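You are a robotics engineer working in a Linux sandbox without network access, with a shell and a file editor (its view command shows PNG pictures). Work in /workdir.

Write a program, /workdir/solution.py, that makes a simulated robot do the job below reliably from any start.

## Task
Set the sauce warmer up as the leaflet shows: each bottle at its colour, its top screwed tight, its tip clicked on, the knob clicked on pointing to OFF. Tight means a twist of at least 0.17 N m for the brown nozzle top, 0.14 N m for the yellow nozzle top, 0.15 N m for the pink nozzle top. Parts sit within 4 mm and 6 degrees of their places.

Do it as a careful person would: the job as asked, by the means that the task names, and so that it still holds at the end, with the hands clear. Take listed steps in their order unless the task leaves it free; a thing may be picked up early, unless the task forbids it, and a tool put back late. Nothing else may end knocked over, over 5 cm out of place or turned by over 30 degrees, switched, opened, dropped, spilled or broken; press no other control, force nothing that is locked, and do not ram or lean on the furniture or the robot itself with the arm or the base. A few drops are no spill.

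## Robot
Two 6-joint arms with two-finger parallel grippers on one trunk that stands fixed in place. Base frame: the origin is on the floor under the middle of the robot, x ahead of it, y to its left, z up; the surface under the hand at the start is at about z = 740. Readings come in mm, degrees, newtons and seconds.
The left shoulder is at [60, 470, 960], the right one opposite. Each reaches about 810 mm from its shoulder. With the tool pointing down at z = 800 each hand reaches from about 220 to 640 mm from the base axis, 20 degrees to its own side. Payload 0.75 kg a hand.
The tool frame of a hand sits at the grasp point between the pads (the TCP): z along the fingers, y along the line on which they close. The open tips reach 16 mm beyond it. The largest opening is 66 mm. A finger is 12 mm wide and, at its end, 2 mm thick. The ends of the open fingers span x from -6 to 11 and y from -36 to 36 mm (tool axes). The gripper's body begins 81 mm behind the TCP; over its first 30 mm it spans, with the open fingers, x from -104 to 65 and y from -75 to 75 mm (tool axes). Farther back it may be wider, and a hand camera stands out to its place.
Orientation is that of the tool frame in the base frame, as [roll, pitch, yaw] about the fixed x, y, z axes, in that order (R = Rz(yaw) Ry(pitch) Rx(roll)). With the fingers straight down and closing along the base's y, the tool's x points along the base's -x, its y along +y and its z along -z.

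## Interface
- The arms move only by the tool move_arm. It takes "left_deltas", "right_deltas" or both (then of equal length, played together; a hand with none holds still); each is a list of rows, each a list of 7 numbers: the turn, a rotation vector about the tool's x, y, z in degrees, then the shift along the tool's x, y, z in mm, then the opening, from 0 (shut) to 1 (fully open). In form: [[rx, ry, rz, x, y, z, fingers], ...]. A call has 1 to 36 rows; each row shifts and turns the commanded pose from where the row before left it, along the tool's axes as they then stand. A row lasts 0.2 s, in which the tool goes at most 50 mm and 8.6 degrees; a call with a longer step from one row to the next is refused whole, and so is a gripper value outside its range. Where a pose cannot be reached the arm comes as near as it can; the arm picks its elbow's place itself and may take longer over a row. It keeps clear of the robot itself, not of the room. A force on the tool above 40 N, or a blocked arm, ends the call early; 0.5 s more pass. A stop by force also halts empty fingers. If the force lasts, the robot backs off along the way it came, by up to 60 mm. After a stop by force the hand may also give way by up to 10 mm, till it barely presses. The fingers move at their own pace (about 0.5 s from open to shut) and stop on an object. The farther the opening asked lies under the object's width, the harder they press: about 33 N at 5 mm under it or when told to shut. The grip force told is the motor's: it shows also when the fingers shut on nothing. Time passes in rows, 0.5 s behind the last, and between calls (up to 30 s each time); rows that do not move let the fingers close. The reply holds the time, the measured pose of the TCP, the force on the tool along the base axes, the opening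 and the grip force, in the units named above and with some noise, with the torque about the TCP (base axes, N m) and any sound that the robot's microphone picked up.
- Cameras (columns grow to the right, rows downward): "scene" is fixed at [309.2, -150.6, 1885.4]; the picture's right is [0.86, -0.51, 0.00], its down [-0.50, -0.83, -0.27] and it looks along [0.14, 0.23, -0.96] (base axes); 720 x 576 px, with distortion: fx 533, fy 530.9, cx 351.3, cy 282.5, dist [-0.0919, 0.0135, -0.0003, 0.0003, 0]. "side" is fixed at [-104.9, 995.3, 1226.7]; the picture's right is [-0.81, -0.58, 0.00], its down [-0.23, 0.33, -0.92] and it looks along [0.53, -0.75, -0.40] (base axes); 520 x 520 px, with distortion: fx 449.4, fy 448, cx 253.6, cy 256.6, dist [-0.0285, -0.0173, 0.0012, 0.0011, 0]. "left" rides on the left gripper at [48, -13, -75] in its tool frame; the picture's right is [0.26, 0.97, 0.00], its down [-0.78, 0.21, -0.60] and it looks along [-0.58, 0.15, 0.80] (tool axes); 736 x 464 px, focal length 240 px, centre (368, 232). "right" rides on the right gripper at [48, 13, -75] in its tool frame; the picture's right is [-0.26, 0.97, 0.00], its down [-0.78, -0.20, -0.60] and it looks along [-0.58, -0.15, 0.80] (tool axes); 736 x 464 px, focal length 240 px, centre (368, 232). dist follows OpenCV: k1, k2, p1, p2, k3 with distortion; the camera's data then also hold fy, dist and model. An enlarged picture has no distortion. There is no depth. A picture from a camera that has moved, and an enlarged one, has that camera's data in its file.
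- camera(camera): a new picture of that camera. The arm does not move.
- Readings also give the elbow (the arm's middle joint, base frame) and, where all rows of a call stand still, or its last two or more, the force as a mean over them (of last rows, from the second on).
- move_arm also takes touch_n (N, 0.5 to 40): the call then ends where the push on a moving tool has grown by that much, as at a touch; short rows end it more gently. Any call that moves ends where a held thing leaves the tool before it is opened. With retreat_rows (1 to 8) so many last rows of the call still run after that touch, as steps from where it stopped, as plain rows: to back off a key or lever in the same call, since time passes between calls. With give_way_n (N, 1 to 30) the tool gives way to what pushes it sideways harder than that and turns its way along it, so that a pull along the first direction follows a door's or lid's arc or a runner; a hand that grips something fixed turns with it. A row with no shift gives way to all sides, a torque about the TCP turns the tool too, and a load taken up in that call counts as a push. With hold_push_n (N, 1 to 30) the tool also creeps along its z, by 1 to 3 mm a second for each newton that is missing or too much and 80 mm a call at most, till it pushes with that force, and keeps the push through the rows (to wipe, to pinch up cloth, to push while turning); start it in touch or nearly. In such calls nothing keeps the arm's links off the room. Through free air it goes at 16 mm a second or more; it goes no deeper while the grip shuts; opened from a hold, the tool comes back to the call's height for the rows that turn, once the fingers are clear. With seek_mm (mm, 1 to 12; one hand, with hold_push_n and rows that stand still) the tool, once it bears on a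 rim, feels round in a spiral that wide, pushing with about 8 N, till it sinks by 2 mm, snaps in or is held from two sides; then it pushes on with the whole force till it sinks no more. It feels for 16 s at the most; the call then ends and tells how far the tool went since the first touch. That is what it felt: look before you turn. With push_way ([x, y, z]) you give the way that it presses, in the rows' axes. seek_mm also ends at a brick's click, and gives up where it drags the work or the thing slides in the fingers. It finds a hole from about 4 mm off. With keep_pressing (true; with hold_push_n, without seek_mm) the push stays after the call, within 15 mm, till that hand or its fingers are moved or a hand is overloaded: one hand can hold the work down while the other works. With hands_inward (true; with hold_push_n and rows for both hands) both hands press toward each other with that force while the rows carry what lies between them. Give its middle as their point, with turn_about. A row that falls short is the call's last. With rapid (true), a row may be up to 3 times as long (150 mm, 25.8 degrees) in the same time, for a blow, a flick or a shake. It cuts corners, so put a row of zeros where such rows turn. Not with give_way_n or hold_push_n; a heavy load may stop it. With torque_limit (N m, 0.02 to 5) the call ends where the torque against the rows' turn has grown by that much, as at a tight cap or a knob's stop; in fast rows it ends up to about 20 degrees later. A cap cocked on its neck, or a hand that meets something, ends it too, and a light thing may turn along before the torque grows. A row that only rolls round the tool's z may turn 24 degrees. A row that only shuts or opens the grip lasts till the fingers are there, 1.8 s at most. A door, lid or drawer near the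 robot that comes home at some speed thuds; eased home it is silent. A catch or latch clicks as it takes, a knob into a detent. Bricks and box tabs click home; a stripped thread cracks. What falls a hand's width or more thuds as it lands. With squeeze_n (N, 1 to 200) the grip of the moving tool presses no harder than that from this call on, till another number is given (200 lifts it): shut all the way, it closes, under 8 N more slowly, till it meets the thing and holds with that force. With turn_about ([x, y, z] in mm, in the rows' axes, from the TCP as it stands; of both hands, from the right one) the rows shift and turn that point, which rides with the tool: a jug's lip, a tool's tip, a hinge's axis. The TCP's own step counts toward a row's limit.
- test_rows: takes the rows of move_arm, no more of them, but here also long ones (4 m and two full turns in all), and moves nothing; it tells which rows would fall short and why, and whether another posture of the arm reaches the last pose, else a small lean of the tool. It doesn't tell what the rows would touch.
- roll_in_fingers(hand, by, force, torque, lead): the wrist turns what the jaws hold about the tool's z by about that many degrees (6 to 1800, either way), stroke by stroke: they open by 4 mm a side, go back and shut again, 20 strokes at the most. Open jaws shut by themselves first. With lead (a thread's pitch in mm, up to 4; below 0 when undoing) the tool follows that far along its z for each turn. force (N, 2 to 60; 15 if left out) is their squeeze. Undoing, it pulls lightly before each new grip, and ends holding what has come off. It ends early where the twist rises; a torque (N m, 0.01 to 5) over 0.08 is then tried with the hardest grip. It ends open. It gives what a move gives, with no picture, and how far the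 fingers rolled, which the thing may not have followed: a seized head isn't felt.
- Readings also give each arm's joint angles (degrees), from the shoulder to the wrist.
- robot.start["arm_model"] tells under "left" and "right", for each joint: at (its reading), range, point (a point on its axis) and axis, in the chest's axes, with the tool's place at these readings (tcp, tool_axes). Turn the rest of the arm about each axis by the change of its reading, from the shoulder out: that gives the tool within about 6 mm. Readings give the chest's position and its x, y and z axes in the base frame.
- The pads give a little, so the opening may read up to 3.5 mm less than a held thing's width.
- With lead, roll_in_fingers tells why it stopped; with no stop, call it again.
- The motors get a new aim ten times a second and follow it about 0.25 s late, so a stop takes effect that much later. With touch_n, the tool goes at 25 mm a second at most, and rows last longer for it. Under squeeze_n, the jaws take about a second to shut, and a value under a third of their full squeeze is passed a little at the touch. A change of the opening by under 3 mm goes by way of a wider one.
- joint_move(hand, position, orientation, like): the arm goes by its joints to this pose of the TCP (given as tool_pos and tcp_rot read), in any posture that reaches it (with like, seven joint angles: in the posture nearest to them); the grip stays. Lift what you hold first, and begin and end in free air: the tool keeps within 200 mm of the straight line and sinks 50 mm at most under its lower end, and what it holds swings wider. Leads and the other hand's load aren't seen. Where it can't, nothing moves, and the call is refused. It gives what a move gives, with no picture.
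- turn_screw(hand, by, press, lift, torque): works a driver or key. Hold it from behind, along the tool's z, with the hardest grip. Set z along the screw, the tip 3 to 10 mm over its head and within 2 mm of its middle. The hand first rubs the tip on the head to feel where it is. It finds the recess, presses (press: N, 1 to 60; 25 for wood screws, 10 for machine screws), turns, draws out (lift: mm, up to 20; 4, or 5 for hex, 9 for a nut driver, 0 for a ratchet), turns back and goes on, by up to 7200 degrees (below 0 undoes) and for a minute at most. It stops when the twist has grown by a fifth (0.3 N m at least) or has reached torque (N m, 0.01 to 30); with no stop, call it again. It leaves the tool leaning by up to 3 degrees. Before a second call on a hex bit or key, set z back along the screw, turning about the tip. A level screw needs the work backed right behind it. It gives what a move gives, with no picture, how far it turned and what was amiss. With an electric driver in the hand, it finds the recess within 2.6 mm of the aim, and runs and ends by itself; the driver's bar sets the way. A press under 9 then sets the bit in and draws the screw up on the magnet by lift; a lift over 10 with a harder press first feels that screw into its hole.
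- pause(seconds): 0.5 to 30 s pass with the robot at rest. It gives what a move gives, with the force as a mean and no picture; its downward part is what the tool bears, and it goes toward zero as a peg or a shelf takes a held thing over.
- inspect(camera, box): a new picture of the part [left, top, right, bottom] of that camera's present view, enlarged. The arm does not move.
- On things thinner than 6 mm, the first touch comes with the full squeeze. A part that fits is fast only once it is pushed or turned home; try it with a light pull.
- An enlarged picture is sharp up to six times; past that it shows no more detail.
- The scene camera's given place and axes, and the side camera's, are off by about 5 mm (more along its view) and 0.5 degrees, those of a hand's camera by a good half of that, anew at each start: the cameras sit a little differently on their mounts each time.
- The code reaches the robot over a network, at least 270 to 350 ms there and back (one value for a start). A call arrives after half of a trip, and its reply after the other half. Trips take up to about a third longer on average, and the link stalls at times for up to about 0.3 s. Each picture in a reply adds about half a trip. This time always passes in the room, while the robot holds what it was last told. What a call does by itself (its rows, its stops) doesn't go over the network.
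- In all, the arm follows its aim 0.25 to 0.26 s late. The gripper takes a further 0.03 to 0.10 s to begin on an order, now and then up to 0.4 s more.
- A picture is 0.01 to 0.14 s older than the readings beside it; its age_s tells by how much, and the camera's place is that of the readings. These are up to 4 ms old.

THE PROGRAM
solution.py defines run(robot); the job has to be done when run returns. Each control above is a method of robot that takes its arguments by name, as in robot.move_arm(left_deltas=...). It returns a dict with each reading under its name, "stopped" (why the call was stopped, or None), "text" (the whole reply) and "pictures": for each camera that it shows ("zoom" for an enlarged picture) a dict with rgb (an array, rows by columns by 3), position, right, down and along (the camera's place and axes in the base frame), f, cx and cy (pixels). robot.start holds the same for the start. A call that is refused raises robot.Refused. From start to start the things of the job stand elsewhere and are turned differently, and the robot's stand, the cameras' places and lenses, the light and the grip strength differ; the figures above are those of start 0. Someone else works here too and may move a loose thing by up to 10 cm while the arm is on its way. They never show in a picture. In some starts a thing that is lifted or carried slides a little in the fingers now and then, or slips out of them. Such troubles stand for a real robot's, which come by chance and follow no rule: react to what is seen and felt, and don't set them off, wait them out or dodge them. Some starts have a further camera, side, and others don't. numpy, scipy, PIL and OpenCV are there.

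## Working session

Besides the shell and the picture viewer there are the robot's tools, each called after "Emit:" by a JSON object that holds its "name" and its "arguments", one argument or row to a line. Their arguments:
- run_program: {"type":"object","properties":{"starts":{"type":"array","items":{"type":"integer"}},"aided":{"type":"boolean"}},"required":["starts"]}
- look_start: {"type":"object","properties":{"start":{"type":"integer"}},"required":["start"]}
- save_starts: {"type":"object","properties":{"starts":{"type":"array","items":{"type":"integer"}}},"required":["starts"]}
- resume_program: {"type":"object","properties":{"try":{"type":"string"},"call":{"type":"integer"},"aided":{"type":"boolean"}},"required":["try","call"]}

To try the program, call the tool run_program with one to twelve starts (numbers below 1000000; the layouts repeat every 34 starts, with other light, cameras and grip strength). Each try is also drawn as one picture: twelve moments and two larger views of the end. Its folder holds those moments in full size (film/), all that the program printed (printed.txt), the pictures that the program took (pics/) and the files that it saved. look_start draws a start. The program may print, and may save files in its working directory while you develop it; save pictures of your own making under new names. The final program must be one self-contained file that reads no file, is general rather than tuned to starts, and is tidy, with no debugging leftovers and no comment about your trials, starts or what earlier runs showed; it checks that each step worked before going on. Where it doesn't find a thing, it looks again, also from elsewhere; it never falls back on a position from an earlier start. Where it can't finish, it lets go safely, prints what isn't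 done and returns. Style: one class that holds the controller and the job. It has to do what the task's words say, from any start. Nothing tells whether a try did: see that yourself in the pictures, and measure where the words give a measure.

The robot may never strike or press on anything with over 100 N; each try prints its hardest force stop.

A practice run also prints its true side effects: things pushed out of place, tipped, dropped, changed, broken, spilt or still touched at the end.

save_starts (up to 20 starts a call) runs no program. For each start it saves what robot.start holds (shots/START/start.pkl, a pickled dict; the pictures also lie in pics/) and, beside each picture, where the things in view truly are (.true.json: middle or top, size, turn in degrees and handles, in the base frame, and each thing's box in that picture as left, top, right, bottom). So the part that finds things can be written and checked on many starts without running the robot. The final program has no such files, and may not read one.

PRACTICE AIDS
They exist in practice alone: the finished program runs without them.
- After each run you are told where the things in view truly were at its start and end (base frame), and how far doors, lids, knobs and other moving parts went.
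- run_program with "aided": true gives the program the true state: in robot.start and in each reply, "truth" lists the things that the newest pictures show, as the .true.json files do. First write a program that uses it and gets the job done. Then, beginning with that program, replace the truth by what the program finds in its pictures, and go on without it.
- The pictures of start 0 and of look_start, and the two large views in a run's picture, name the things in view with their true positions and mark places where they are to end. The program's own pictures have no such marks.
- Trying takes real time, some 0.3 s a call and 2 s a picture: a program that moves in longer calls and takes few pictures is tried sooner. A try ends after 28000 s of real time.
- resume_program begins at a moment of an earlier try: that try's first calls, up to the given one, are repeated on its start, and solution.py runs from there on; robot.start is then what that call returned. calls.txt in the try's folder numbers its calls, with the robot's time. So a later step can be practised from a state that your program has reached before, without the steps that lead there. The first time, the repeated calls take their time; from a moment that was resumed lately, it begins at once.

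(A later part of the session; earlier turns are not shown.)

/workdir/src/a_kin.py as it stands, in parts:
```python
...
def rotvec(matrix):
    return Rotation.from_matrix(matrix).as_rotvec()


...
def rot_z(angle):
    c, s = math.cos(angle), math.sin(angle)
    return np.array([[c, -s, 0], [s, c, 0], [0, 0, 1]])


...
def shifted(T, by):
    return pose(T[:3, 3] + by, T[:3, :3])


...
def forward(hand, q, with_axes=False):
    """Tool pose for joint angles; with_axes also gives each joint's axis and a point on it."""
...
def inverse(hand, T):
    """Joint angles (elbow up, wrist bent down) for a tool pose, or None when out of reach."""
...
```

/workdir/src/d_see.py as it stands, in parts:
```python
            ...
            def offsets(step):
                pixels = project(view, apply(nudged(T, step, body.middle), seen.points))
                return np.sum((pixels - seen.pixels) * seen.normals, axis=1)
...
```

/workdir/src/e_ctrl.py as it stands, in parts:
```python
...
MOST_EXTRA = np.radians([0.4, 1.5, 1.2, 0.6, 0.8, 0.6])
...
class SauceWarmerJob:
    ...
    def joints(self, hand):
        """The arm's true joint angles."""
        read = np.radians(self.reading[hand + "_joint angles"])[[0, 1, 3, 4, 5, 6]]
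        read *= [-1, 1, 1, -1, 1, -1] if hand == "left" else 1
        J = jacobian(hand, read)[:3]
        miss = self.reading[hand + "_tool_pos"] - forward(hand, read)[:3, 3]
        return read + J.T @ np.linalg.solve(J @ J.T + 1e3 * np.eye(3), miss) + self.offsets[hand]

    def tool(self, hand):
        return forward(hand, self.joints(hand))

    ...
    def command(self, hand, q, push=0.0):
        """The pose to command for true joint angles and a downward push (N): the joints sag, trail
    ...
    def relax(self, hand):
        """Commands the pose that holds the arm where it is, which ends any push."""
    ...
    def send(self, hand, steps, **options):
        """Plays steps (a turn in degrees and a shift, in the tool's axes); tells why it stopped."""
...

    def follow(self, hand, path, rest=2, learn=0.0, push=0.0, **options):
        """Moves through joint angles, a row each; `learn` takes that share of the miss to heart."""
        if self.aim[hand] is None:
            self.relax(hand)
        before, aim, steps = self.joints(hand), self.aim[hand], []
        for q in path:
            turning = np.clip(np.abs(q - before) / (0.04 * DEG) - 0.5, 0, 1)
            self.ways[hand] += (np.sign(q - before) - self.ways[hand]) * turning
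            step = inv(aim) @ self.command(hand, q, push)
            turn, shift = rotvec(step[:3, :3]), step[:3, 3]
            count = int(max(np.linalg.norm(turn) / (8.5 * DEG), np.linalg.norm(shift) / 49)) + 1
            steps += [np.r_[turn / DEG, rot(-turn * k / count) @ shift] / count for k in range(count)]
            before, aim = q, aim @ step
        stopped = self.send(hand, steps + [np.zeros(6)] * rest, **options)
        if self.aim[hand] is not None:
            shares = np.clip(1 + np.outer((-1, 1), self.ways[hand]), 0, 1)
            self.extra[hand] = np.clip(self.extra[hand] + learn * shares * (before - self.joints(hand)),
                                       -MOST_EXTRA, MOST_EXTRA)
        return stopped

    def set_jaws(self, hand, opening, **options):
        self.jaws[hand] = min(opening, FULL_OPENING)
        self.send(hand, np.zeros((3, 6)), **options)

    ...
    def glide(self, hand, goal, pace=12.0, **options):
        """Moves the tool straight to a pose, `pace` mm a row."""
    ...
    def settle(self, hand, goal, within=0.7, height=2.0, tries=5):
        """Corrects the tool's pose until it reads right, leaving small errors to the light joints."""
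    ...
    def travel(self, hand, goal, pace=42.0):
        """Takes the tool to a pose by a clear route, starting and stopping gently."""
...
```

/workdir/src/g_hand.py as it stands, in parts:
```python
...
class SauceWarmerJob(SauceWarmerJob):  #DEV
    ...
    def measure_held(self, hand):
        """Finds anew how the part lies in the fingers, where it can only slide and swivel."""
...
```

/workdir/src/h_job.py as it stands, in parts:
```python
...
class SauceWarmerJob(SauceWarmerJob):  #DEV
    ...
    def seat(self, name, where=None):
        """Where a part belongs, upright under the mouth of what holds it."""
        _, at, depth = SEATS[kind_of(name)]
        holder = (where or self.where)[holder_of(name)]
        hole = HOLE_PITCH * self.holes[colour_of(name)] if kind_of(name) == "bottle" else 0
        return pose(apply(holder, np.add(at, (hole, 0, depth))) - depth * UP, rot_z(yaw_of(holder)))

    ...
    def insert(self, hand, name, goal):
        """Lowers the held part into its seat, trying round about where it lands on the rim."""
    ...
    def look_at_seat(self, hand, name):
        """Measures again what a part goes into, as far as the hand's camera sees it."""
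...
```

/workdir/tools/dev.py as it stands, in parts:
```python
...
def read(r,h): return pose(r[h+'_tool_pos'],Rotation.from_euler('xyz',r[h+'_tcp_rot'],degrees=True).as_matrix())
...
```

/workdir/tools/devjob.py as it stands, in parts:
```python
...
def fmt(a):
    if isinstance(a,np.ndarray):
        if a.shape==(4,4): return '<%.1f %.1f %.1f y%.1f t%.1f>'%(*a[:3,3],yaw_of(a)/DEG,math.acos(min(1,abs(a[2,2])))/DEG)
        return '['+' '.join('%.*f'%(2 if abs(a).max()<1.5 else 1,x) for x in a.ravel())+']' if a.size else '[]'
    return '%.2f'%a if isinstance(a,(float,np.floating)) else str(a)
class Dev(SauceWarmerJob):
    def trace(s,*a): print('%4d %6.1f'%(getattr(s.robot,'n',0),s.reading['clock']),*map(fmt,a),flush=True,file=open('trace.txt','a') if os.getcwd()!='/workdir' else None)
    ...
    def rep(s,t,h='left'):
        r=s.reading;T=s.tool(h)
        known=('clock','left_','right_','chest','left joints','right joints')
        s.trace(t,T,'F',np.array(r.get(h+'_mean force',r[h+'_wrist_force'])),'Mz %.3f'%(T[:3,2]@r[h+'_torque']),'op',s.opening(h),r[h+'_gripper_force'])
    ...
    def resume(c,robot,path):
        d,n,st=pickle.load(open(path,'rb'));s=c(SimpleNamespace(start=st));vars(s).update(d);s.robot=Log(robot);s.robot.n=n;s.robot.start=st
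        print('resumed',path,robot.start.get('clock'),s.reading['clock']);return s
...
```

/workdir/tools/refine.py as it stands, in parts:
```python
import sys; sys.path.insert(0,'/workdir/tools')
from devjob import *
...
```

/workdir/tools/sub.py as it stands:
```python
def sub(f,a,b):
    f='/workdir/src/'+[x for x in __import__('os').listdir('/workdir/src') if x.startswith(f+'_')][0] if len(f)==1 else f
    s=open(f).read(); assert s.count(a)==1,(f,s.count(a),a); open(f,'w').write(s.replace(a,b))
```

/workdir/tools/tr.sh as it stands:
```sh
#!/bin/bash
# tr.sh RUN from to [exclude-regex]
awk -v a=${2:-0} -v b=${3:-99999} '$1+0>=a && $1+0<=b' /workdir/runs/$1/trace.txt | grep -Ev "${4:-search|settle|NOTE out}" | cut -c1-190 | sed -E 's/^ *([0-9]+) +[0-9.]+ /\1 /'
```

```bash
cd /workdir && tools/tr.sh 019_start0 215 999 "settle|held|NOTE out" | cut -c1-170
```

```text
220 shut 38.50 33.10 [-1.0 1.7 2.6]
222 SAVED holding
224 measure brown bottle 0.87 0.43 <491.1 283.0 764.6 y-90.8 t0.1> [0.00 -1.27 -0.81] [0.75 0.11 0.00]
230 OFFSET (0, 0) above [-0.4 0.0 9.7] <492.1 281.5 940.6 y134.3 t0.5> F [6.7 -2.2 -4.3] Mz 0.018 op 38.50 32.90
231 measure brown bottle 0.91 0.14 <490.9 282.9 764.6 y-90.8 t0.1> [-0.17 -0.14 0.04] [1.00 0.00 0.00]
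231 seen [-0.2 0.2 9.7] <492.1 281.5 940.6 y134.3 t0.5> F [6.7 -2.2 -4.3] Mz 0.018 op 38.50 32.90
232    NOTE the left tool went since the first touch: [5.3, -3.8, -0.2]
232 sought [7.1 -5.0 4.1] <498.5 276.8 935.2 y134.0 t2.2> F [-1.1 -0.8 10.2] Mz -0.019 op 38.50 32.90
234 measure brown bottle 0.81 0.34 <491.2 282.3 764.9 y-90.8 t0.5> [0.23 -0.56 0.32] [1.00 0.00 0.00]
235 relaxed [5.4 -3.8 4.3] <498.4 276.1 935.5 y134.0 t2.2> F [-1.7 -0.5 -0.4] Mz -0.000 op 38.50 32.80
238 measure brown bottle 0.81 0.53 <490.1 283.3 764.2 y-90.8 t0.2> [-1.08 0.98 -0.72] [0.96 0.00 0.00]
240 OFFSET (2.5, 0) above [2.6 0.2 10.9] <494.1 282.4 941.4 y134.3 t3.7> F [3.1 -1.6 5.2] Mz -0.010 op 38.50 32.70
241 measure brown bottle 0.92 0.15 <490.0 283.2 764.4 y-90.8 t0.2> [-0.07 -0.12 0.18] [1.00 0.00 0.00]
241 seen [2.6 0.3 10.7] <494.1 282.4 941.4 y134.3 t3.7> F [3.1 -1.6 5.2] Mz -0.010 op 38.50 32.70
242    NOTE the left tool went since the first touch: [5.3, 1.2, -0.1]
242 sought [9.3 0.7 4.4] <500.5 283.1 935.1 y134.0 t4.9> F [-2.5 0.1 11.1] Mz 0.008 op 38.50 33.20
244 measure brown bottle 0.76 0.35 <490.9 283.8 764.5 y-90.8 t0.4> [0.90 0.58 0.13] [0.90 0.00 0.00]
245 relaxed [7.8 0.4 4.5] <500.6 283.0 935.3 y134.0 t4.9> F [-0.20 -0.70 -0.60] Mz 0.009 op 38.50 33.40
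248 measure brown bottle 0.81 0.55 <490.1 284.3 764.3 y-90.8 t0.3> [-0.79 0.57 -0.24] [0.77 0.00 0.00]
251 OFFSET (0, 2.5) above [-0.2 2.2 9.0] <491.4 285.7 939.7 y134.0 t5.4> F [-2.2 0.5 1.4] Mz 0.049 op 38.50 32.90
252 measure brown bottle 0.92 0.13 <490.2 284.2 764.6 y-90.8 t0.3> [0.06 -0.10 0.29] [0.90 0.00 0.00]
252 seen [-0.2 2.3 8.8] <491.4 285.7 939.7 y134.0 t5.4> F [-2.2 0.5 1.4] Mz 0.049 op 38.50 32.90
253    NOTE the left tool went since the first touch: [6.2, 2.6, 0.1]
253 sought [6.9 3.7 4.3] <498.4 287.4 935.2 y134.7 t6.0> F [-2.3 -0.3 11.0] Mz -0.028 op 38.50 32.50
255 measure brown bottle 0.80 0.26 <491.1 284.6 764.7 y-90.8 t0.4> [0.86 0.38 0.12] [1.00 0.00 0.00]
256 relaxed [5.5 3.3 4.4] <498.4 287.1 935.3 y134.7 t6.0> F [0.10 0.20 -0.30] Mz -0.009 op 38.50 33.10
259 measure brown bottle 0.83 0.56 <489.8 284.8 764.3 y-90.8 t0.2> [-1.23 0.23 -0.44] [0.80 0.00 0.00]
263 OFFSET (-2.5, 0) above [-2.7 0.1 10.1] <488.4 284.4 940.6 y134.1 t6.3> F [0.9 -0.8 3.6] Mz 0.010 op 38.50 32.80
264 measure brown bottle 0.93 0.14 <489.8 284.8 764.4 y-90.8 t0.2> [-0.02 -0.02 0.10] [0.87 0.00 0.00]
264 seen [-2.7 0.1 10.0] <488.4 284.4 940.6 y134.1 t6.3> F [0.9 -0.8 3.6] Mz 0.010 op 38.50 32.80
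265    NOTE the left tool went since the first touch: [2.6, 0.9, 0.1]
265 sought [2.4 -0.2 -2.2] <493.4 284.4 928.5 y134.4 t7.0> F [-2.6 -0.2 10.9] Mz -0.017 op 38.50 33.10
267 measure brown bottle 0.90 0.14 <491.5 285.1 764.7 y-90.8 t0.3> [1.7 0.3 0.4] [1.00 0.00 0.00]
268 relaxed [0.1 -0.4 -2.2] <493.2 284.2 928.6 y134.4 t7.0> F [1.3 -2.0 1.2] Mz -0.017 op 38.50 33.10
271 measure brown bottle 0.18 0.55 <491.8 285.5 765.0 y-90.8 t0.3> [0.23 0.43 0.29] [0.98 0.00 0.00]
273 OFFSET (0, -2.5) above [-0.4 -2.7 10.5] <492.5 282.0 941.3 y134.2 t7.6> F [1.6 -0.2 5.7] Mz -0.049 op 38.50 32.70
274 measure brown bottle 0.39 0.15 <490.8 283.4 764.7 y-90.8 t0.3> [-0.8 -1.7 -0.1] [0.93 0.00 0.00]
274 seen [-0.4 -2.7 10.5] <492.5 282.0 941.3 y134.2 t7.6> F [1.6 -0.2 5.7] Mz -0.049 op 38.50 32.70
275    NOTE the left tool went since the first touch: [1.7, 2.9, -0.2]
275 sought [2.1 -0.2 -2.7] <495.0 284.8 928.2 y134.3 t8.1> F [-3.8 0.1 10.5] Mz -0.104 op 38.50 33.20
277 measure brown bottle 0.85 0.15 <492.2 285.0 764.8 y-90.8 t0.3> [0.61 -0.10 0.04] [1.00 0.00 0.00]
278 relaxed [0.6 -0.4 -2.3] <494.5 284.1 928.5 y134.2 t8.0> F [-3.5 1.3 2.1] Mz -0.047 op 38.50 33.30
281 measure brown bottle 0.17 0.58 <492.6 285.3 765.1 y-90.8 t0.3> [0.44 0.29 0.32] [0.97 0.00 0.00]
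288 OFFSET (1.2, 1.2) above [0.6 -0.1 8.3] <494.0 284.6 939.1 y134.3 t9.3> F [-8.2 0.3 1.2] Mz 0.028 op 38.50 33.50
289 measure brown bottle 0.36 0.16 <491.5 286.2 764.6 y-90.8 t0.3> [-0.62 1.22 -0.22] [1.00 0.00 0.00]
289 seen [0.6 -0.1 8.3] <494.0 284.6 939.1 y134.3 t9.3> F [-8.2 0.3 1.2] Mz 0.028 op 38.50 33.50
290 sought [4.6 -3.8 -1.2] <497.8 281.2 929.6 y134.6 t10.2> F [-3.9 -1.9 7.3] Mz -0.027 op 38.70 33.40
292 measure brown bottle 0.63 0.17 <493.7 284.0 765.6 y-90.8 t0.4> [1.6 -1.0 0.8] [1.00 0.00 0.00]
293 relaxed [1.8 -1.9 -1.9] <497.8 281.2 929.7 y134.7 t10.2> F [-3.2 -0.5 -1.2] Mz -0.097 op 38.70 32.70
296 measure brown bottle 0.18 0.69 <493.3 283.7 765.5 y-90.8 t0.5> [-0.43 -0.35 -0.08] [0.93 0.00 0.00]
302 OFFSET (-1.2, -1.2) above [-1.0 -0.9 8.3] <493.0 283.5 940.0 y133.8 t16.6> F [0.1 0.6 4.5] Mz -0.056 op 38.70 33.10
303 measure brown bottle 0.36 0.17 <491.8 284.9 765.6 y-90.8 t0.4> [-2.0 0.9 0.0] [0.90 0.00 0.00]
303 seen [-1.0 -0.9 8.3] <493.0 283.5 940.0 y133.8 t16.6> F [0.1 0.6 4.5] Mz -0.056 op 38.70 33.10
304    NOTE the left tool went since the first touch: [-0.1, 3.5, -0.7]
304 sought [1.0 -0.6 -2.9] <494.7 284.4 928.7 y134.2 t18.1> F [-5.0 0.1 10.4] Mz -0.079 op 38.70 33.10
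306 measure brown bottle 0.77 0.16 <492.6 285.2 765.0 y-90.8 t0.4> [-1.08 1.14 -0.55] [0.90 0.00 0.00]
307 relaxed [1.5 -1.6 -1.4] <494.7 284.2 928.8 y134.2 t18.1> F [0.3 0.2 2.3] Mz -0.072 op 38.70 33.20
```

```bash
cd /workdir
python3 - <<'E'
import sys; sys.path.insert(0,'/workdir/tools')
from sub import sub
s=open('src/e_ctrl.py').read()
a=s.index('    def follow(');b=s.index('    def set_jaws')
s=s[:a]+'''    def play(self, hand, aims, rest=2, **options):
        """Commands poses one after the other, a row each where that is allowed."""
        steps = []
        for before, aim in zip([self.aim[hand]] + aims, aims):
            step = inv(before) @ aim
            turn, shift = rotvec(step[:3, :3]), step[:3, 3]
            count = int(max(np.linalg.norm(turn) / (8.5 * DEG), np.linalg.norm(shift) / 49)) + 1
            steps += [np.r_[turn / DEG, rot(-turn * k / count) @ shift] / count for k in range(count)]
        return self.send(hand, steps + [np.zeros(6)] * rest, **options)

    def follow(self, hand, path, learn=0.0, push=0.0, **options):
        """Moves through joint angles; `learn` takes that share of the miss to heart."""
        if self.aim[hand] is None:
            self.relax(hand)
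        before, aims = self.joints(hand), []
        for q in path:
            turning = np.clip(np.abs(q - before) / (0.04 * DEG) - 0.5, 0, 1)
            self.ways[hand] += (np.sign(q - before) - self.ways[hand]) * turning
            aims.append(self.command(hand, q, push))
            before = q
        stopped = self.play(hand, aims, **options)
        if self.aim[hand] is not None:
            shares = np.clip(1 + np.outer((-1, 1), self.ways[hand]), 0, 1)
            self.extra[hand] = np.clip(self.extra[hand] + learn * shares * (before - self.joints(hand)),
                                       -MOST_EXTRA, MOST_EXTRA)
        return stopped

    def nudge(self, hand, turns, **options):
        """Commands turns of single joints from where they are told to be; the others stay at rest."""
        if self.aim[hand] is None:
            self.relax(hand)
        told = inverse(hand, self.aim[hand])
        return self.play(hand, [forward(hand, told + turn) for turn in turns], **options)

'''+s[b:]
open('src/e_ctrl.py','w').write(s)
E
cat > solution.py <<'E'
import sys; sys.path.insert(0,'/workdir/tools')
from devjob import *
def run(robot):
    j=Dev.resume(robot,'/workdir/runs/019_start0/state_holding.pkl')
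    name='brown top';hand='left';spin=j.spin
    T=j.seat(name)@spin@inv(j.held[hand][1])
    j.travel(hand,shifted(T,60*UP),30)
    j.look_at_seat(hand,name);j.measure_held(hand)
    T=j.seat(name)@spin@inv(j.held[hand][1])
    above=shifted(T,9*UP);j.glide(hand,above,5,learn=.5);j.settle(hand,above,1.5,2)
    def P(): return (j.tool(hand)@j.held[hand][1])[:3,3]
    def JP():
        _,ax,pt=forward(hand,j.joints(hand),True);return np.cross(ax,P()-pt).T
    def st(t): j.rep(f'{t} {fmt(P()-j.seat(name)[:3,3]-5.7*UP)} lag {fmt((inverse(hand,j.aim[hand])-j.joints(hand)+j.offsets[hand])/DEG)}',hand)
    for off in [(0,0),(1,0),(0,1),(-1,0),(0,-1),(1.6,1.6),(-1.6,1.6),(-1.6,-1.6),(1.6,-1.6),(0,0)]:
        j.look_at_seat(hand,name);j.measure_held(hand)
        tgt=j.seat(name)[:3,3]+[*off,5.7]
        for k in range(6):
            d=np.linalg.solve(JP()[:,[1,3,4]],tgt-P())
            j.trace('fine',JP()[:,3:5]@d[1:],d/DEG)
            if np.linalg.norm(JP()[:,3:5]@d[1:])<.3: break
            t=np.zeros(6)
            for i,x in zip((3,4),d[1:]):
                if abs(x)>.05*DEG: t[i]=x+(np.sign(x)-j.ways[hand][i])*(.08,.14)[i-3]*DEG;j.ways[hand][i]=np.sign(x)
            j.nudge(hand,[t])
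        st(f'OFFSET {off} above')
        r=-JP()[2,1];t=np.zeros(6);t[1]=d[0]+4/r+(1-j.ways[hand][1])*1.0*DEG
        j.nudge(hand,[t*k/4 for k in range(1,5)]);st('DOWN')
        t[1]=-(2.0*DEG+9/r);u=t.copy();u[1]+=2*DEG+1.5/r
        j.nudge(hand,[t*.7,t,t,t,(t+u)/2,u]);j.ways[hand][1]=1;st('up')
E
```

```text
(no output)
```

```bash
cd /workdir && head -3 runs/019_start0/calls.txt | cut -c1-150; sed -n 25,30p runs/019_start0/calls.txt | cut -c1-100; wc -l runs/019_start0/calls.txt
```

```text
1 1.2 s joint_move
2 5.3 s move_arm
3 6.4 s joint_move
25 55.8 s move_arm
26 56.2 s camera
27 59.2 s move_arm
28 59.6 s camera
29 62.5 s move_arm
30 62.9 s camera
308 runs/019_start0/calls.txt
```

Emit:
{"name": "resume_program", "arguments": {
  "try": "019_start0",
  "call": 222
}}

```text
start 0: the program ran to its end; ended at 613 s after 84 calls; force stops 0; side effects: sw choc top is still touched; picture: runs/020_start0/film.png
truly, at the start (base frame, mm): warmer housing middle [480.0, 181.0, 788.0], turned -91.0 degrees; water pan middle [602.0, 556.0, 782.0], turned -104.0 degrees; bottle plate middle [396.0, 563.0, 757.0], turned -94.0 degrees; brown squeeze bottle middle [605.0, -130.0, 814.0], turned 21.0 degrees; yellow squeeze bottle middle [568.0, -42.0, 814.0], turned 8.0 degrees; pink squeeze bottle middle [497.0, -132.0, 814.0], turned -178.0 degrees; brown nozzle top middle [483.0, -60.0, 761.0], turned -94.0 degrees; brown tip cap middle [259.0, -49.0, 749.0], turned 19.0 degrees; yellow nozzle top middle [367.0, -36.0, 761.0], turned 70.0 degrees; yellow tip cap middle [407.0, -311.0, 749.0], turned -104.0 degrees; pink nozzle top middle [505.0, -207.0, 761.0], turned -98.0 degrees; pink tip cap middle [347.0, 275.0, 749.0], turned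 74.0 degrees; thermostat knob middle [337.0, 138.0, 753.0], turned 79.0 degrees; leaflet middle [721.0, 179.0, 873.0], turned -90.0 degrees
truly, at the end (base frame, mm): warmer housing middle [480.0, 181.0, 788.0], turned -91.0 degrees; water pan middle [487.0, 212.0, 802.0], turned 89.0 degrees; bottle plate middle [488.0, 212.0, 851.0], turned -91.0 degrees; brown squeeze bottle middle [489.0, 284.0, 838.0], turned 20.0 degrees; yellow squeeze bottle middle [489.0, 211.0, 839.0], turned 81.0 degrees; pink squeeze bottle middle [489.0, 141.0, 839.0], turned 166.0 degrees; brown nozzle top middle [491.0, 282.0, 941.0], turned -94.0 degrees; brown tip cap middle [259.0, -49.0, 749.0], turned 19.0 degrees; yellow nozzle top middle [367.0, -36.0, 761.0], turned 70.0 degrees; yellow tip cap middle [407.0, -311.0, 749.0], turned -104.0 degrees; pink nozzle top middle [505.0, -207.0, 761.0], turned -98.0 degrees; pink tip cap middle [347.0, 275.0, 749.0], turned 74.0 degrees; thermostat knob middle [337.0, 138.0, 753.0], turned 79.0 degrees; leaflet middle [721.0, 179.0, 873.0], turned -90.0 degrees
resumed /workdir/runs/019_start0/state_holding.pkl 483.4 483.0
```

```bash
cd /workdir && tools/tr.sh 020_start0 215 999 "settle|held|NOTE out" | sed -E 's/ Mz.*//; s/\] \[[01]\.[0-9]+ 0.00 0.00\]$/]/' | cut -c1-170
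```

```text
224 measure brown bottle 0.87 0.42 <491.1 283.0 764.5 y-90.8 t0.1> [-0.02 -1.27 -0.86]
227 measure brown bottle 0.94 0.15 <490.7 283.0 764.4 y-90.8 t0.1> [-0.41 -0.01 -0.14]
228 fine [-0.85 0.70 0.01] [0.57 0.08 0.27]
229 fine [-0.40 0.32 0.01] [0.38 0.04 0.13]
230 fine [-0.11 0.02 0.00] [0.32 -0.01 0.03]
230 OFFSET (0, 0) above [0.3 -0.1 2.6] lag [0.22 -0.44 -0.06 -0.07 0.50 -0.04] <492.5 281.3 939.0 y133.8 t0.6> F [1.9 -1.4 3.2]
231 DOWN [-1.3 1.0 -4.1] lag [0.17 -0.45 -0.07 -0.05 0.20 -0.04] <491.3 282.2 932.2 y133.9 t1.6> F [-0.3 -0.7 3.1]
232 up [-1.7 1.2 2.8] lag [0.12 -0.52 -0.08 0.03 -0.08 -0.14] <490.7 282.6 939.1 y133.8 t1.0> F [-6.2 2.4 0.1]
233 measure brown bottle 0.92 0.13 <490.7 283.2 764.4 y-90.8 t0.1> [0.05 0.19 -0.00]
234 fine [2.9 -1.1 -0.1] [0.33 0.04 -0.81]
235 fine [-0.87 0.01 0.01] [0.13 -0.09 0.21]
236 fine [-0.98 0.12 0.01] [0.13 -0.08 0.24]
237 fine [1.11 0.81 -0.01] [0.10 0.31 -0.18]
238 fine [0.36 0.04 -0.00] [0.10 0.05 -0.08]
239 fine [0.08 0.03 -0.00] [0.11 0.02 -0.02]
239 OFFSET (1, 0) above [1.00 -0.07 0.94] lag [0.06 -0.91 0.20 0.30 -0.52 -0.14] <493.3 281.6 937.3 y133.9 t0.7> F [-9.5 3.5 -1.2]
240 DOWN [2.5 -0.9 -0.7] lag [0.08 -0.47 0.15 0.30 0.02 -0.14] <494.7 280.8 935.7 y133.9 t0.4> F [0.2 -0.3 4.1]
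241 up [3.7 0.2 6.9] lag [0.09 -0.42 0.09 -0.09 0.07 -0.14] <495.4 281.9 943.3 y133.8 t1.0> F [-0.6 0.1 2.6]
242 measure brown bottle 0.93 0.18 <490.6 283.2 764.2 y-90.8 t0.0> [-0.14 0.02 -0.17]
243 fine [-3.3 0.7 -0.0] [0.86 -0.18 0.84]
244 fine [0.48 0.37 0.00] [0.76 0.14 -0.07]
245 fine [0.68 0.27 -0.00] [0.73 0.14 -0.13]
246 fine [0.12 -1.14 -0.02] [0.66 -0.26 -0.15]
247 fine [-0.23 -0.92 -0.02] [0.64 -0.24 -0.04]
248 fine [0.53 1.49 0.01] [0.65 0.41 0.03]
249 OFFSET (0, 1) above [0.4 1.1 4.4] lag [0.06 -0.63 -0.12 0.10 -0.04 -0.04] <492.4 282.8 940.5 y134.0 t0.6> F [-10.1 4.5 -2.0]
250 DOWN [0.18 0.96 -0.84] lag [0.07 -0.13 -0.11 0.11 0.04 -0.04] <492.4 282.6 935.3 y134.0 t1.0> F [0.9 -0.3 5.5]
251 up [0.1 0.9 3.1] lag [0.08 -0.61 -0.04 0.11 -0.16 -0.04] <492.2 282.6 939.2 y134.0 t0.8> F [-6.7 2.2 -0.2]
252 measure brown bottle 0.93 0.13 <490.7 283.1 764.5 y-90.8 t0.1> [0.07 -0.14 0.29]
253 fine [-0.74 -1.14 -0.01] [0.33 -0.35 0.06]
254 fine [-0.07 -0.00 0.00] [0.32 -0.01 0.02]
254 OFFSET (-1, 0) above [-0.7 -0.1 2.6] lag [0.06 -0.63 -0.04 -0.01 0.14 -0.04] <491.6 281.6 939.1 y134.1 t0.6> F [-3.6 1.8 0.7]
255 DOWN [-1.22 0.09 -0.84] lag [0.06 -0.30 0.05 -0.01 -0.02 -0.04] <491.3 281.7 935.6 y134.1 t1.2> F [-3.2 1.5 4.5]
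256 up [-1.0 0.0 3.5] lag [0.06 -0.68 0.03 -0.01 -0.06 -0.04] <491.3 281.7 939.9 y134.1 t0.7> F [-8.3 3.5 -0.9]
257 measure brown bottle 0.94 0.15 <490.7 283.1 764.4 y-90.8 t0.1> [0.01 -0.00 -0.12]
258 fine [1.31 -1.20 -0.03] [0.43 -0.15 -0.43]
259 fine [0.10 -0.34 -0.00] [0.43 -0.07 -0.06]
260 fine [-0.22 -0.13 0.00] [0.43 -0.06 0.04]
260 OFFSET (0, -1) above [0.5 -1.0 3.5] lag [0.10 -0.76 0.17 -0.21 -0.51 -0.04] <492.7 280.7 939.9 y134.0 t0.3> F [-6.8 3.1 0.3]
261 DOWN [1.8 -1.6 -1.3] lag [0.10 -0.45 0.20 -0.21 -0.09 -0.04] <494.0 280.1 935.1 y134.0 t0.5> F [-3.2 1.4 4.1]
262 up [2.0 -2.0 6.8] lag [0.06 -0.35 0.15 -0.03 -0.13 -0.14] <493.9 279.9 943.2 y134.0 t0.5> F [0.6 -0.3 3.6]
263 measure brown bottle 0.94 0.16 <490.6 283.1 764.5 y-90.8 t0.0> [-0.10 0.01 0.10]
264 fine [0.0 3.5 0.0] [0.81 0.84 0.36]
265 fine [1.15 -0.76 -0.02] [0.59 -0.06 -0.35]
266 fine [0.91 -0.44 -0.01] [0.52 -0.01 -0.26]
267 fine [-0.75 0.38 0.01] [0.47 0.01 0.22]
268 fine [-0.85 0.38 0.01] [0.46 -0.00 0.24]
269 fine [-0.76 0.38 0.01] [0.43 0.01 0.22]
270 OFFSET (1.6, 1.6) above [0.5 2.1 3.4] lag [0.08 -0.74 0.14 -0.14 -0.14 -0.04] <492.6 283.6 939.9 y133.9 t1.0> F [-4.7 2.2 -0.6]
271 DOWN [0.8 2.0 -1.1] lag [0.08 -0.34 0.09 -0.14 0.11 -0.04] <493.0 283.4 935.4 y133.9 t1.3> F [-1.2 0.5 5.4]
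272 up [0.1 1.8 3.2] lag [0.04 -0.70 0.05 0.05 -0.10 -0.14] <492.2 283.4 939.7 y133.9 t0.9> F [-6.3 2.9 0.1]
273 measure brown bottle 0.94 0.13 <490.7 283.1 764.5 y-90.8 t0.1> [0.12 0.02 0.02]
274 fine [-1.18 -0.28 0.01] [0.39 -0.19 0.25]
275 fine [-1.19 -0.28 0.01] [0.36 -0.19 0.25]
276 fine [-0.63 1.28 0.03] [0.36 0.24 0.28]
277 fine [0.47 -0.60 -0.02] [0.32 -0.09 -0.17]
278 fine [0.46 -0.60 -0.02] [0.29 -0.09 -0.17]
279 fine [0.36 -0.49 -0.02] [0.29 -0.08 -0.14]
280 OFFSET (-1.6, 1.6) above [-0.4 1.1 2.2] lag [0.04 -0.84 0.08 -0.17 -0.09 -0.04] <492.0 282.8 938.7 y134.0 t0.9> F [-2.3 1.2 1.9]
281 DOWN [-0.65 1.06 -0.99] lag [0.05 -0.43 0.05 -0.16 -0.03 -0.04] <491.9 282.7 935.5 y134.0 t1.2> F [-3.7 1.4 2.9]
282 up [-0.4 0.2 4.6] lag [0.05 -0.71 0.12 0.04 -0.11 -0.04] <491.9 282.0 941.1 y134.1 t0.5> F [-6.0 2.3 0.3]
283 measure brown bottle 0.94 0.14 <490.6 283.1 764.6 y-90.8 t0.0> [-0.09 0.01 0.05]
284 fine [-0.9 -1.9 -0.0] [0.56 -0.55 0.01]
285 fine [-0.19 -0.13 0.00] [0.56 -0.05 0.03]
285 OFFSET (-1.6, -1.6) above [-1.0 -1.6 4.6] lag [0.05 -0.72 0.13 -0.01 -0.10 -0.14] <491.3 280.4 941.1 y134.1 t0.5> F [-2.9 1.0 1.0]
286 DOWN [-1.48 -1.33 -0.93] lag [0.04 -0.32 0.10 -0.02 -0.06 -0.14] <491.1 280.6 935.6 y134.1 t1.1> F [1.3 -1.1 4.4]
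287 up [-1.0 -1.2 4.9] lag [-0.02 -0.51 0.06 0.00 -0.07 -0.14] <491.3 280.9 941.4 y134.1 t0.5> F [-3.0 0.8 1.4]
288 measure brown bottle 0.95 0.15 <490.6 283.1 764.5 y-90.8 t0.0> [0.01 0.01 -0.07]
289 fine [3.0 -0.7 -0.0] [0.59 0.15 -0.77]
290 fine [0.22 -0.46 -0.00] [0.42 -0.09 -0.10]
291 fine [0.11 -0.45 -0.00] [0.40 -0.10 -0.07]
292 fine [0.02 -0.35 -0.00] [0.40 -0.08 -0.04]
293 fine [0.70 0.92 -0.01] [0.40 0.30 -0.07]
294 fine [0.03 0.23 0.00] [0.37 0.06 0.02]
294 OFFSET (1.6, -1.6) above [1.8 -1.9 3.1] lag [-0.01 -0.78 0.15 0.24 -0.40 -0.04] <493.9 280.1 939.6 y134.2 t0.2> F [-6.7 2.8 -0.2]
295 DOWN [2.7 -2.0 -1.2] lag [-0.04 -0.46 0.18 0.23 -0.11 -0.04] <494.9 280.0 935.3 y134.3 t0.2> F [-5.7 2.2 3.0]
296 up [3.3 -1.7 5.3] lag [-0.01 -0.62 0.24 0.04 -0.22 -0.04] <495.2 280.3 941.8 y134.2 t0.6> F [-2.7 0.9 0.8]
297 measure brown bottle 0.91 0.16 <490.5 283.2 764.2 y-90.8 t0.1> [-0.11 0.10 -0.27]
298 fine [-3.0 1.6 -0.0] [0.67 0.07 0.88]
299 fine [0.51 0.04 -0.01] [0.61 0.06 -0.11]
300 fine [0.27 0.16 -0.00] [0.57 0.07 -0.05]
301 fine [0.37 -0.24 -0.01] [0.52 -0.02 -0.11]
302 fine [0.26 -0.24 -0.01] [0.50 -0.03 -0.09]
303 fine [-0.01 -0.59 -0.01] [0.46 -0.14 -0.06]
304 OFFSET (0, 0) above [0.6 0.2 3.9] lag [-0.01 -0.73 0.08 -0.26 -0.38 0.06] <492.6 282.1 940.1 y134.2 t0.5> F [-5.8 3.3 0.5]
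305 DOWN [0.9 -1.5 -1.0] lag [0.04 -0.37 0.08 0.02 0.01 -0.04] <493.1 280.4 935.2 y134.1 t0.6> F [-5.0 2.1 2.5]
306 up [1.6 -1.6 6.8] lag [0.01 -0.34 0.07 0.04 -0.01 -0.04] <493.4 280.5 943.0 y134.2 t0.3> F [0.3 -1.0 3.9]
```

```bash
cd /workdir && cat > solution.py <<'E'
import sys; sys.path.insert(0,'/workdir/tools')
from devjob import *
def run(robot):
    j=Dev.resume(robot,'/workdir/runs/019_start0/state_holding.pkl')
    name='brown top';hand='left';spin=j.spin
    T=j.seat(name)@spin@inv(j.held[hand][1])
    j.travel(hand,shifted(T,60*UP),30)
    j.look_at_seat(hand,name);j.measure_held(hand)
    T=j.seat(name)@spin@inv(j.held[hand][1])
    above=shifted(T,9*UP);j.glide(hand,above,5,learn=.5);j.settle(hand,above,1.5,2)
    def P(): return (j.tool(hand)@j.held[hand][1])[:3,3]
    def JP():
        _,ax,pt=forward(hand,j.joints(hand),True);return np.cross(ax,P()-pt).T
    def st(t): j.rep(f'{t} {fmt(P()-j.seat(name)[:3,3]-5.7*UP)} lag {fmt((inverse(hand,j.aim[hand])-j.joints(hand)+j.offsets[hand])/DEG)}',hand)
    A=np.radians([.25,.5,.4,.4,.6,.3]);sh=[A*a for a in (1,-.8,.6,-.45,.3,-.15,0)]
    for off,over in [((1.5,0),3),((0,1.5),3),((-1.5,0),3),((0,-1.5),3),((2,2),3),((-2,2),3),((-2,-2),3),((2,-2),3),((0,0),3)]:
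        j.look_at_seat(hand,name);j.measure_held(hand)
        tgt=j.seat(name)[:3,3]+[*off,5.7+3]
        def by(d):
            t=np.zeros(6);t[[1,3,4]]=np.linalg.solve(JP()[:,[1,3,4]],d);return t
        for k in range(2):
            t=by(tgt-P());j.nudge(hand,[t+s for s in sh]);st(f'OFFSET {off} above')
        t=by(-(4+over)*UP)
        j.nudge(hand,[t*k/4 for k in range(1,5)]);st('DOWN')
        R=np.r_[np.linspace(.8,5,28),np.linspace(4,0,6)]
        j.nudge(hand,[by(rot_z(k*50*DEG)[:,0]*r) for k,r in enumerate(R)]);st('SPIRAL')
        t=by(8*UP);j.nudge(hand,[t,t*1.5,t*1.5]+[t+s for s in sh]);st('up')
E
```

```text
(no output)
```

Emit:
{"name": "resume_program", "arguments": {
  "try": "019_start0",
  "call": 222
}}

```text
start 0: the program ran to its end; ended at 677 s after 68 calls; force stops 0; side effects: sw choc top is still touched; picture: runs/021_start0/film.png
truly, at the start (base frame, mm): warmer housing middle [480.0, 181.0, 788.0], turned -91.0 degrees; water pan middle [602.0, 556.0, 782.0], turned -104.0 degrees; bottle plate middle [396.0, 563.0, 757.0], turned -94.0 degrees; brown squeeze bottle middle [605.0, -130.0, 814.0], turned 21.0 degrees; yellow squeeze bottle middle [568.0, -42.0, 814.0], turned 8.0 degrees; pink squeeze bottle middle [497.0, -132.0, 814.0], turned -178.0 degrees; brown nozzle top middle [483.0, -60.0, 761.0], turned -94.0 degrees; brown tip cap middle [259.0, -49.0, 749.0], turned 19.0 degrees; yellow nozzle top middle [367.0, -36.0, 761.0], turned 70.0 degrees; yellow tip cap middle [407.0, -311.0, 749.0], turned -104.0 degrees; pink nozzle top middle [505.0, -207.0, 761.0], turned -98.0 degrees; pink tip cap middle [347.0, 275.0, 749.0], turned 74.0 degrees; thermostat knob middle [337.0, 138.0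, 753.0], turned 79.0 degrees; leaflet middle [721.0, 179.0, 873.0], turned -90.0 degrees
truly, at the end (base frame, mm): warmer housing middle [480.0, 181.0, 788.0], turned -91.0 degrees; water pan middle [487.0, 212.0, 802.0], turned 89.0 degrees; bottle plate middle [488.0, 212.0, 851.0], turned -91.0 degrees; brown squeeze bottle middle [490.0, 283.0, 838.0], turned 20.0 degrees; yellow squeeze bottle middle [489.0, 211.0, 838.0], turned 81.0 degrees; pink squeeze bottle middle [489.0, 141.0, 838.0], turned 166.0 degrees; brown nozzle top middle [491.0, 284.0, 938.0], turned -94.0 degrees; brown tip cap middle [259.0, -49.0, 749.0], turned 19.0 degrees; yellow nozzle top middle [367.0, -36.0, 761.0], turned 70.0 degrees; yellow tip cap middle [407.0, -311.0, 749.0], turned -104.0 degrees; pink nozzle top middle [505.0, -207.0, 761.0], turned -98.0 degrees; pink tip cap middle [347.0, 275.0, 749.0], turned 74.0 degrees; thermostat knob middle [337.0, 138.0, 753.0], turned 79.0 degrees; leaflet middle [721.0, 179.0, 873.0], turned -90.0 degrees
resumed /workdir/runs/019_start0/state_holding.pkl 483.4 483.0
```

```bash
cd /workdir && tools/tr.sh 021_start0 215 999 "settle|held|NOTE out" | sed -E 's/ Mz.*//; s/\] \[[01]\.[0-9]+ 0.00 0.00\]$/]/; s/<[-0-9. ]+y[-0-9.]+ (t[0-9.]+)>/\1/' | cut -c1-170
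```

```text
224 measure brown bottle 0.86 0.42 t0.1 [-0.14 -1.01 -0.63] [0.78 0.00 0.17]
228 measure brown bottle 0.95 0.15 t0.1 [-0.01 -0.22 -0.14]
230 OFFSET (1.5, 0) above [0.66 1.23 -1.09] lag [0.05 -0.59 -0.07 0.13 -0.21 -0.17] t0.7 F [-3.0 0.7 2.1]
231 OFFSET (1.5, 0) above [1.44 0.89 -1.10] lag [0.05 -1.10 -0.06 -0.08 -0.22 -0.17] t0.6 F [8.3 -3.0 4.4]
232 DOWN [1.6 0.4 -1.2] lag [0.05 -0.22 -0.12 0.02 -0.25 -0.17] t0.4 F [3.2 -1.4 7.4]
233 SPIRAL [3.1 0.6 -1.5] lag [0.05 -0.27 -0.10 -0.18 0.08 0.03] t0.5 F [-4.6 2.3 2.6]
234 up [1.13 0.14 -0.90] lag [0.09 -1.19 -0.06 0.04 -0.20 0.13] t0.5 F [-0.30 -0.58 -0.62]
235 measure brown bottle 0.88 0.15 t0.2 [-1.7 -0.3 0.2]
237 OFFSET (0, 1.5) above [-0.0 2.2 -0.7] lag [0.1 -1.6 -0.1 -0.1 -0.2 0.1] t1.2 F [5.7 -2.4 -0.7]
238 OFFSET (0, 1.5) above [-0.8 1.8 -0.6] lag [0.1 -2.0 -0.2 -0.1 -0.2 0.1] t1.3 F [9.5 -3.3 -0.5]
239 DOWN [0.00 1.27 -0.46] lag [0.08 -1.15 -0.15 -0.04 -0.14 0.13] t1.0 F [-3.8 1.6 -1.8]
240 SPIRAL [0.2 1.8 -1.3] lag [0.12 -1.14 -0.33 -0.27 0.07 0.13] t1.0 F [2.8 -1.6 1.2]
241 up [-0.7 2.4 0.4] lag [0.0 -1.9 -0.3 -0.2 0.0 -0.1] t1.1 F [7.1 -2.8 -1.7]
242 measure brown bottle 0.94 0.12 t0.1 [1.49 0.23 -0.19]
244 OFFSET (-1.5, 0) above [-1.7 -0.2 1.5] lag [0.1 -2.1 -0.4 -0.2 0.0 0.0] t0.6 F [11.5 -4.3 -0.7]
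245 OFFSET (-1.5, 0) above [-2.0 -0.0 2.7] lag [0.1 -2.1 -0.4 -0.1 -0.1 0.0] t0.5 F [2.6 -0.1 -4.6]
246 DOWN [-1.5 -0.3 3.0] lag [0.04 -1.23 -0.37 -0.01 -0.09 -0.07] t0.4 F [5.9 -3.4 1.4]
247 SPIRAL [-0.1 0.4 2.9] lag [0.13 -1.21 -0.40 -0.52 0.20 0.23] t0.3 F [3.2 -1.4 -0.9]
248 up [-1.8 -0.8 4.7] lag [0.2 -2.0 -0.4 -0.2 0.0 0.2] t0.2 F [2.9 -1.1 -3.3]
249 measure brown bottle 0.93 0.14 t0.1 [0.04 0.10 -0.21]
251 OFFSET (0, -1.5) above [-0.4 -1.4 5.6] lag [0.1 -1.6 -0.5 -0.1 -0.0 0.1] t0.4 F [2.1 -1.4 -2.1]
252 OFFSET (0, -1.5) above [-0.2 -1.3 5.1] lag [0.17 -1.30 -0.58 -0.13 0.02 0.13] t0.4 F [0.7 -0.0 -1.5]
253 DOWN [0.4 -1.9 5.3] lag [0.20 -0.46 -0.53 -0.12 0.01 0.13] t0.6 F [-7.3 2.8 -1.2]
254 SPIRAL [0.6 -1.3 4.5] lag [0.13 -0.50 -0.60 -0.15 0.10 0.23] t0.6 F [-1.34 0.35 1.38]
255 up [0.6 -1.7 4.8] lag [0.22 -1.46 -0.58 -0.25 0.27 0.23] t0.6 F [4.2 -1.9 -0.9]
256 measure brown bottle 0.94 0.15 t0.1 [-0.18 -0.11 -0.17]
258 OFFSET (2, 2) above [1.9 1.1 5.5] lag [0.27 -1.19 -0.53 -0.11 0.23 0.33] t1.1 F [6.8 -3.0 2.0]
259 OFFSET (2, 2) above [2.4 2.8 5.4] lag [0.09 -0.88 -0.56 0.03 0.23 0.23] t1.2 F [-0.25 0.00 -0.33]
260 DOWN [2.3 3.2 4.2] lag [0.06 -0.16 -0.58 0.02 0.06 0.23] t1.1 F [-8.1 3.7 -0.6]
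261 SPIRAL [3.6 3.2 2.2] lag [0.23 -0.40 -0.60 -0.49 0.42 0.33] t1.6 F [-1.10 0.91 0.65]
262 up [2.0 2.8 2.1] lag [0.22 -1.37 -0.63 -0.20 0.32 0.33] t1.3 F [6.2 -2.3 1.0]
263 measure brown bottle 0.90 0.13 t0.1 [0.29 0.16 0.06]
265 OFFSET (-2, 2) above [-2.8 2.1 2.0] lag [0.16 -1.44 -0.70 -0.02 0.23 0.13] t0.9 F [-0.9 0.6 -3.1]
266 OFFSET (-2, 2) above [-2.4 2.1 2.4] lag [0.1 -1.6 -0.6 0.0 0.0 0.1] t0.9 F [2.7 -1.6 -1.4]
267 DOWN [-1.3 1.8 2.6] lag [0.12 -0.68 -0.62 0.03 0.16 0.13] t0.7 F [-2.4 0.6 0.5]
268 SPIRAL [-0.9 2.3 2.5] lag [0.24 -0.73 -0.57 -0.37 0.14 0.23] t1.0 F [-9.0 4.8 -3.4]
269 up [-1.7 2.1 2.7] lag [0.2 -1.6 -0.6 -0.1 0.3 0.0] t0.8 F [2.8 -1.1 -2.8]
270 measure brown bottle 0.94 0.12 t0.1 [-0.23 -0.11 0.04]
272 OFFSET (-2, -2) above [-2.6 -1.7 2.5] lag [0.2 -1.6 -0.8 -0.1 0.2 0.0] t0.4 F [8.1 -3.0 -0.7]
273 OFFSET (-2, -2) above [-2.4 -2.1 2.4] lag [0.2 -1.6 -0.9 -0.0 0.3 0.1] t0.4 F [3.5 -1.6 -2.2]
274 DOWN [-1.7 -2.5 2.6] lag [0.13 -0.73 -0.91 0.06 0.37 0.13] t0.6 F [-2.8 1.2 -0.9]
275 SPIRAL [-0.3 -2.0 3.5] lag [0.18 -0.77 -0.66 -0.32 0.33 0.23] t0.4 F [-2.6 1.6 -0.6]
276 up [-3.3 -1.6 2.1] lag [0.2 -1.5 -1.3 -0.2 0.5 0.2] t0.3 F [1.4 -0.2 -3.3]
277 measure brown bottle 0.94 0.14 t0.1 [0.03 -0.03 0.05]
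279 OFFSET (2, -2) above [2.9 -2.6 4.4] lag [0.2 -1.6 -0.9 -0.2 0.4 0.2] t1.5 F [-3.8 1.6 -4.6]
280 OFFSET (2, -2) above [2.0 -2.4 5.0] lag [0.16 -1.39 -0.85 0.08 0.29 0.13] t1.3 F [-3.9 1.5 -4.6]
281 DOWN [2.6 -2.5 5.0] lag [0.15 -0.55 -0.84 0.07 0.25 0.13] t1.4 F [-7.1 2.8 -2.2]
282 SPIRAL [3.2 -1.3 4.8] lag [0.13 -0.56 -0.87 -0.24 0.33 0.13] t1.5 F [-0.26 0.55 0.93]
283 up [2.7 -1.7 5.1] lag [0.14 -1.50 -0.86 -0.13 0.40 0.13] t1.4 F [10.4 -3.9 0.6]
284 measure brown bottle 0.92 0.16 t0.1 [0.24 -0.02 0.14]
286 OFFSET (0, 0) above [-0.3 -0.5 5.5] lag [0.15 -1.17 -0.90 -0.00 0.38 0.13] t0.7 F [-0.8 0.3 -3.1]
287 OFFSET (0, 0) above [0.4 0.3 5.9] lag [0.13 -0.89 -0.79 -0.06 0.24 0.03] t0.8 F [-5.2 2.8 -2.3]
288 DOWN [1.1 -0.2 5.9] lag [0.14 -0.04 -0.78 -0.06 0.29 0.03] t1.0 F [-1.4 0.1 3.1]
289 SPIRAL [2.3 -0.2 3.5] lag [0.08 -0.21 -0.98 -0.04 0.88 0.23] t1.2 F [1.4 -0.7 2.1]
290 up [1.0 0.2 3.4] lag [0.11 -1.16 -1.03 -0.07 0.79 0.23] t0.9 F [10.5 -4.2 2.2]
```

```bash
cd /workdir && cat > solution.py <<'E'
import sys; sys.path.insert(0,'/workdir/tools')
from devjob import *
def run(robot):
    j=Dev.resume(robot,'/workdir/runs/019_start0/state_holding.pkl')
    name='brown top';hand='left';spin=j.spin
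    T=j.seat(name)@spin@inv(j.held[hand][1])
    j.travel(hand,shifted(T,60*UP),30)
    j.look_at_seat(hand,name);j.measure_held(hand)
    def P(): return (j.tool(hand)@j.held[hand][1])[:3,3]
    def JP():
        _,ax,pt=forward(hand,j.joints(hand),True);return np.cross(ax,P()-pt).T
    def by(d):
        t=np.zeros(6);t[[1,3,4]]=np.linalg.solve(JP()[:,[1,3,4]],d);return t
    def rel(): return P()-j.seat(name)[:3,3]-5.7*UP
    def st(t): j.rep(f'{t} {fmt(rel())} lag {fmt((inverse(hand,j.aim[hand])-j.joints(hand)+j.offsets[hand])/DEG)}',hand)
    for off,over in [((1.5,0),3),((0,1.5),3),((-1.5,0),3),((0,-1.5),3),((2,2),3),((-2,2),3),((-2,-2),3),((2,-2),3),((0,0),3)]:
        T=shifted(j.seat(name)@spin,[*off,5.7+4])@inv(j.held[hand][1])
        j.glide(hand,T,4,learn=.5);j.settle(hand,T,.9,2.5)
        st(f'OFFSET {off} above')
        t=by(-(rel()[2]+1+over)*UP);j.ways[hand][1]=1
        t[1]+=(inverse(hand,j.command(hand,j.joints(hand)))-inverse(hand,j.aim[hand]))[1]
        j.nudge(hand,[t*k/4 for k in range(1,5)]);st('DOWN')
        last=np.zeros(6);z0=rel()[2]
        for turn in range(5):
            S=[by(rot_z(k*45*DEG)[:,0]*(1+k/8)) for k in range(16*turn,16*turn+16)]
            j.nudge(hand,[s-last for s in S],rest=0);last=S[-1];st(f'  r={3+2*turn}')
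            if rel()[2]<-2.8: break
        j.nudge(hand,[-last/2,-last]);j.relax(hand)
        j.glide(hand,shifted(j.tool(hand),20*UP),4)
        j.look_at_seat(hand,name);j.measure_held(hand)
E
```

```text
(no output)
```

Emit:
{"name": "resume_program", "arguments": {
  "try": "019_start0",
  "call": 222
}}

```text
start 0: the program ran to its end; ended at 679 s after 94 calls; force stops 0; side effects: sw choc top is still touched; picture: runs/022_start0/film.png
truly, at the start (base frame, mm): warmer housing middle [480.0, 181.0, 788.0], turned -91.0 degrees; water pan middle [602.0, 556.0, 782.0], turned -104.0 degrees; bottle plate middle [396.0, 563.0, 757.0], turned -94.0 degrees; brown squeeze bottle middle [605.0, -130.0, 814.0], turned 21.0 degrees; yellow squeeze bottle middle [568.0, -42.0, 814.0], turned 8.0 degrees; pink squeeze bottle middle [497.0, -132.0, 814.0], turned -178.0 degrees; brown nozzle top middle [483.0, -60.0, 761.0], turned -94.0 degrees; brown tip cap middle [259.0, -49.0, 749.0], turned 19.0 degrees; yellow nozzle top middle [367.0, -36.0, 761.0], turned 70.0 degrees; yellow tip cap middle [407.0, -311.0, 749.0], turned -104.0 degrees; pink nozzle top middle [505.0, -207.0, 761.0], turned -98.0 degrees; pink tip cap middle [347.0, 275.0, 749.0], turned 74.0 degrees; thermostat knob middle [337.0, 138.0, 753.0], turned 79.0 degrees; leaflet middle [721.0, 179.0, 873.0], turned -90.0 degrees
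truly, at the end (base frame, mm): warmer housing middle [480.0, 181.0, 788.0], turned -91.0 degrees; water pan middle [485.0, 214.0, 802.0], turned 89.0 degrees; bottle plate middle [484.0, 215.0, 851.0], turned -91.0 degrees; brown squeeze bottle middle [484.0, 286.0, 857.0], turned 38.0 degrees; yellow squeeze bottle middle [485.0, 214.0, 838.0], turned 81.0 degrees; pink squeeze bottle middle [484.0, 143.0, 838.0], turned 162.0 degrees; brown nozzle top middle [485.0, 286.0, 946.0], turned -94.0 degrees; brown tip cap middle [259.0, -49.0, 749.0], turned 19.0 degrees; yellow nozzle top middle [367.0, -36.0, 761.0], turned 70.0 degrees; yellow tip cap middle [407.0, -311.0, 749.0], turned -104.0 degrees; pink nozzle top middle [505.0, -207.0, 761.0], turned -98.0 degrees; pink tip cap middle [347.0, 275.0, 749.0], turned 74.0 degrees; thermostat knob middle [337.0, 138.0, 753.0], turned 79.0 degrees; leaflet middle [721.0, 179.0, 873.0], turned -90.0 degrees
resumed /workdir/runs/019_start0/state_holding.pkl 483.4 483.0
```

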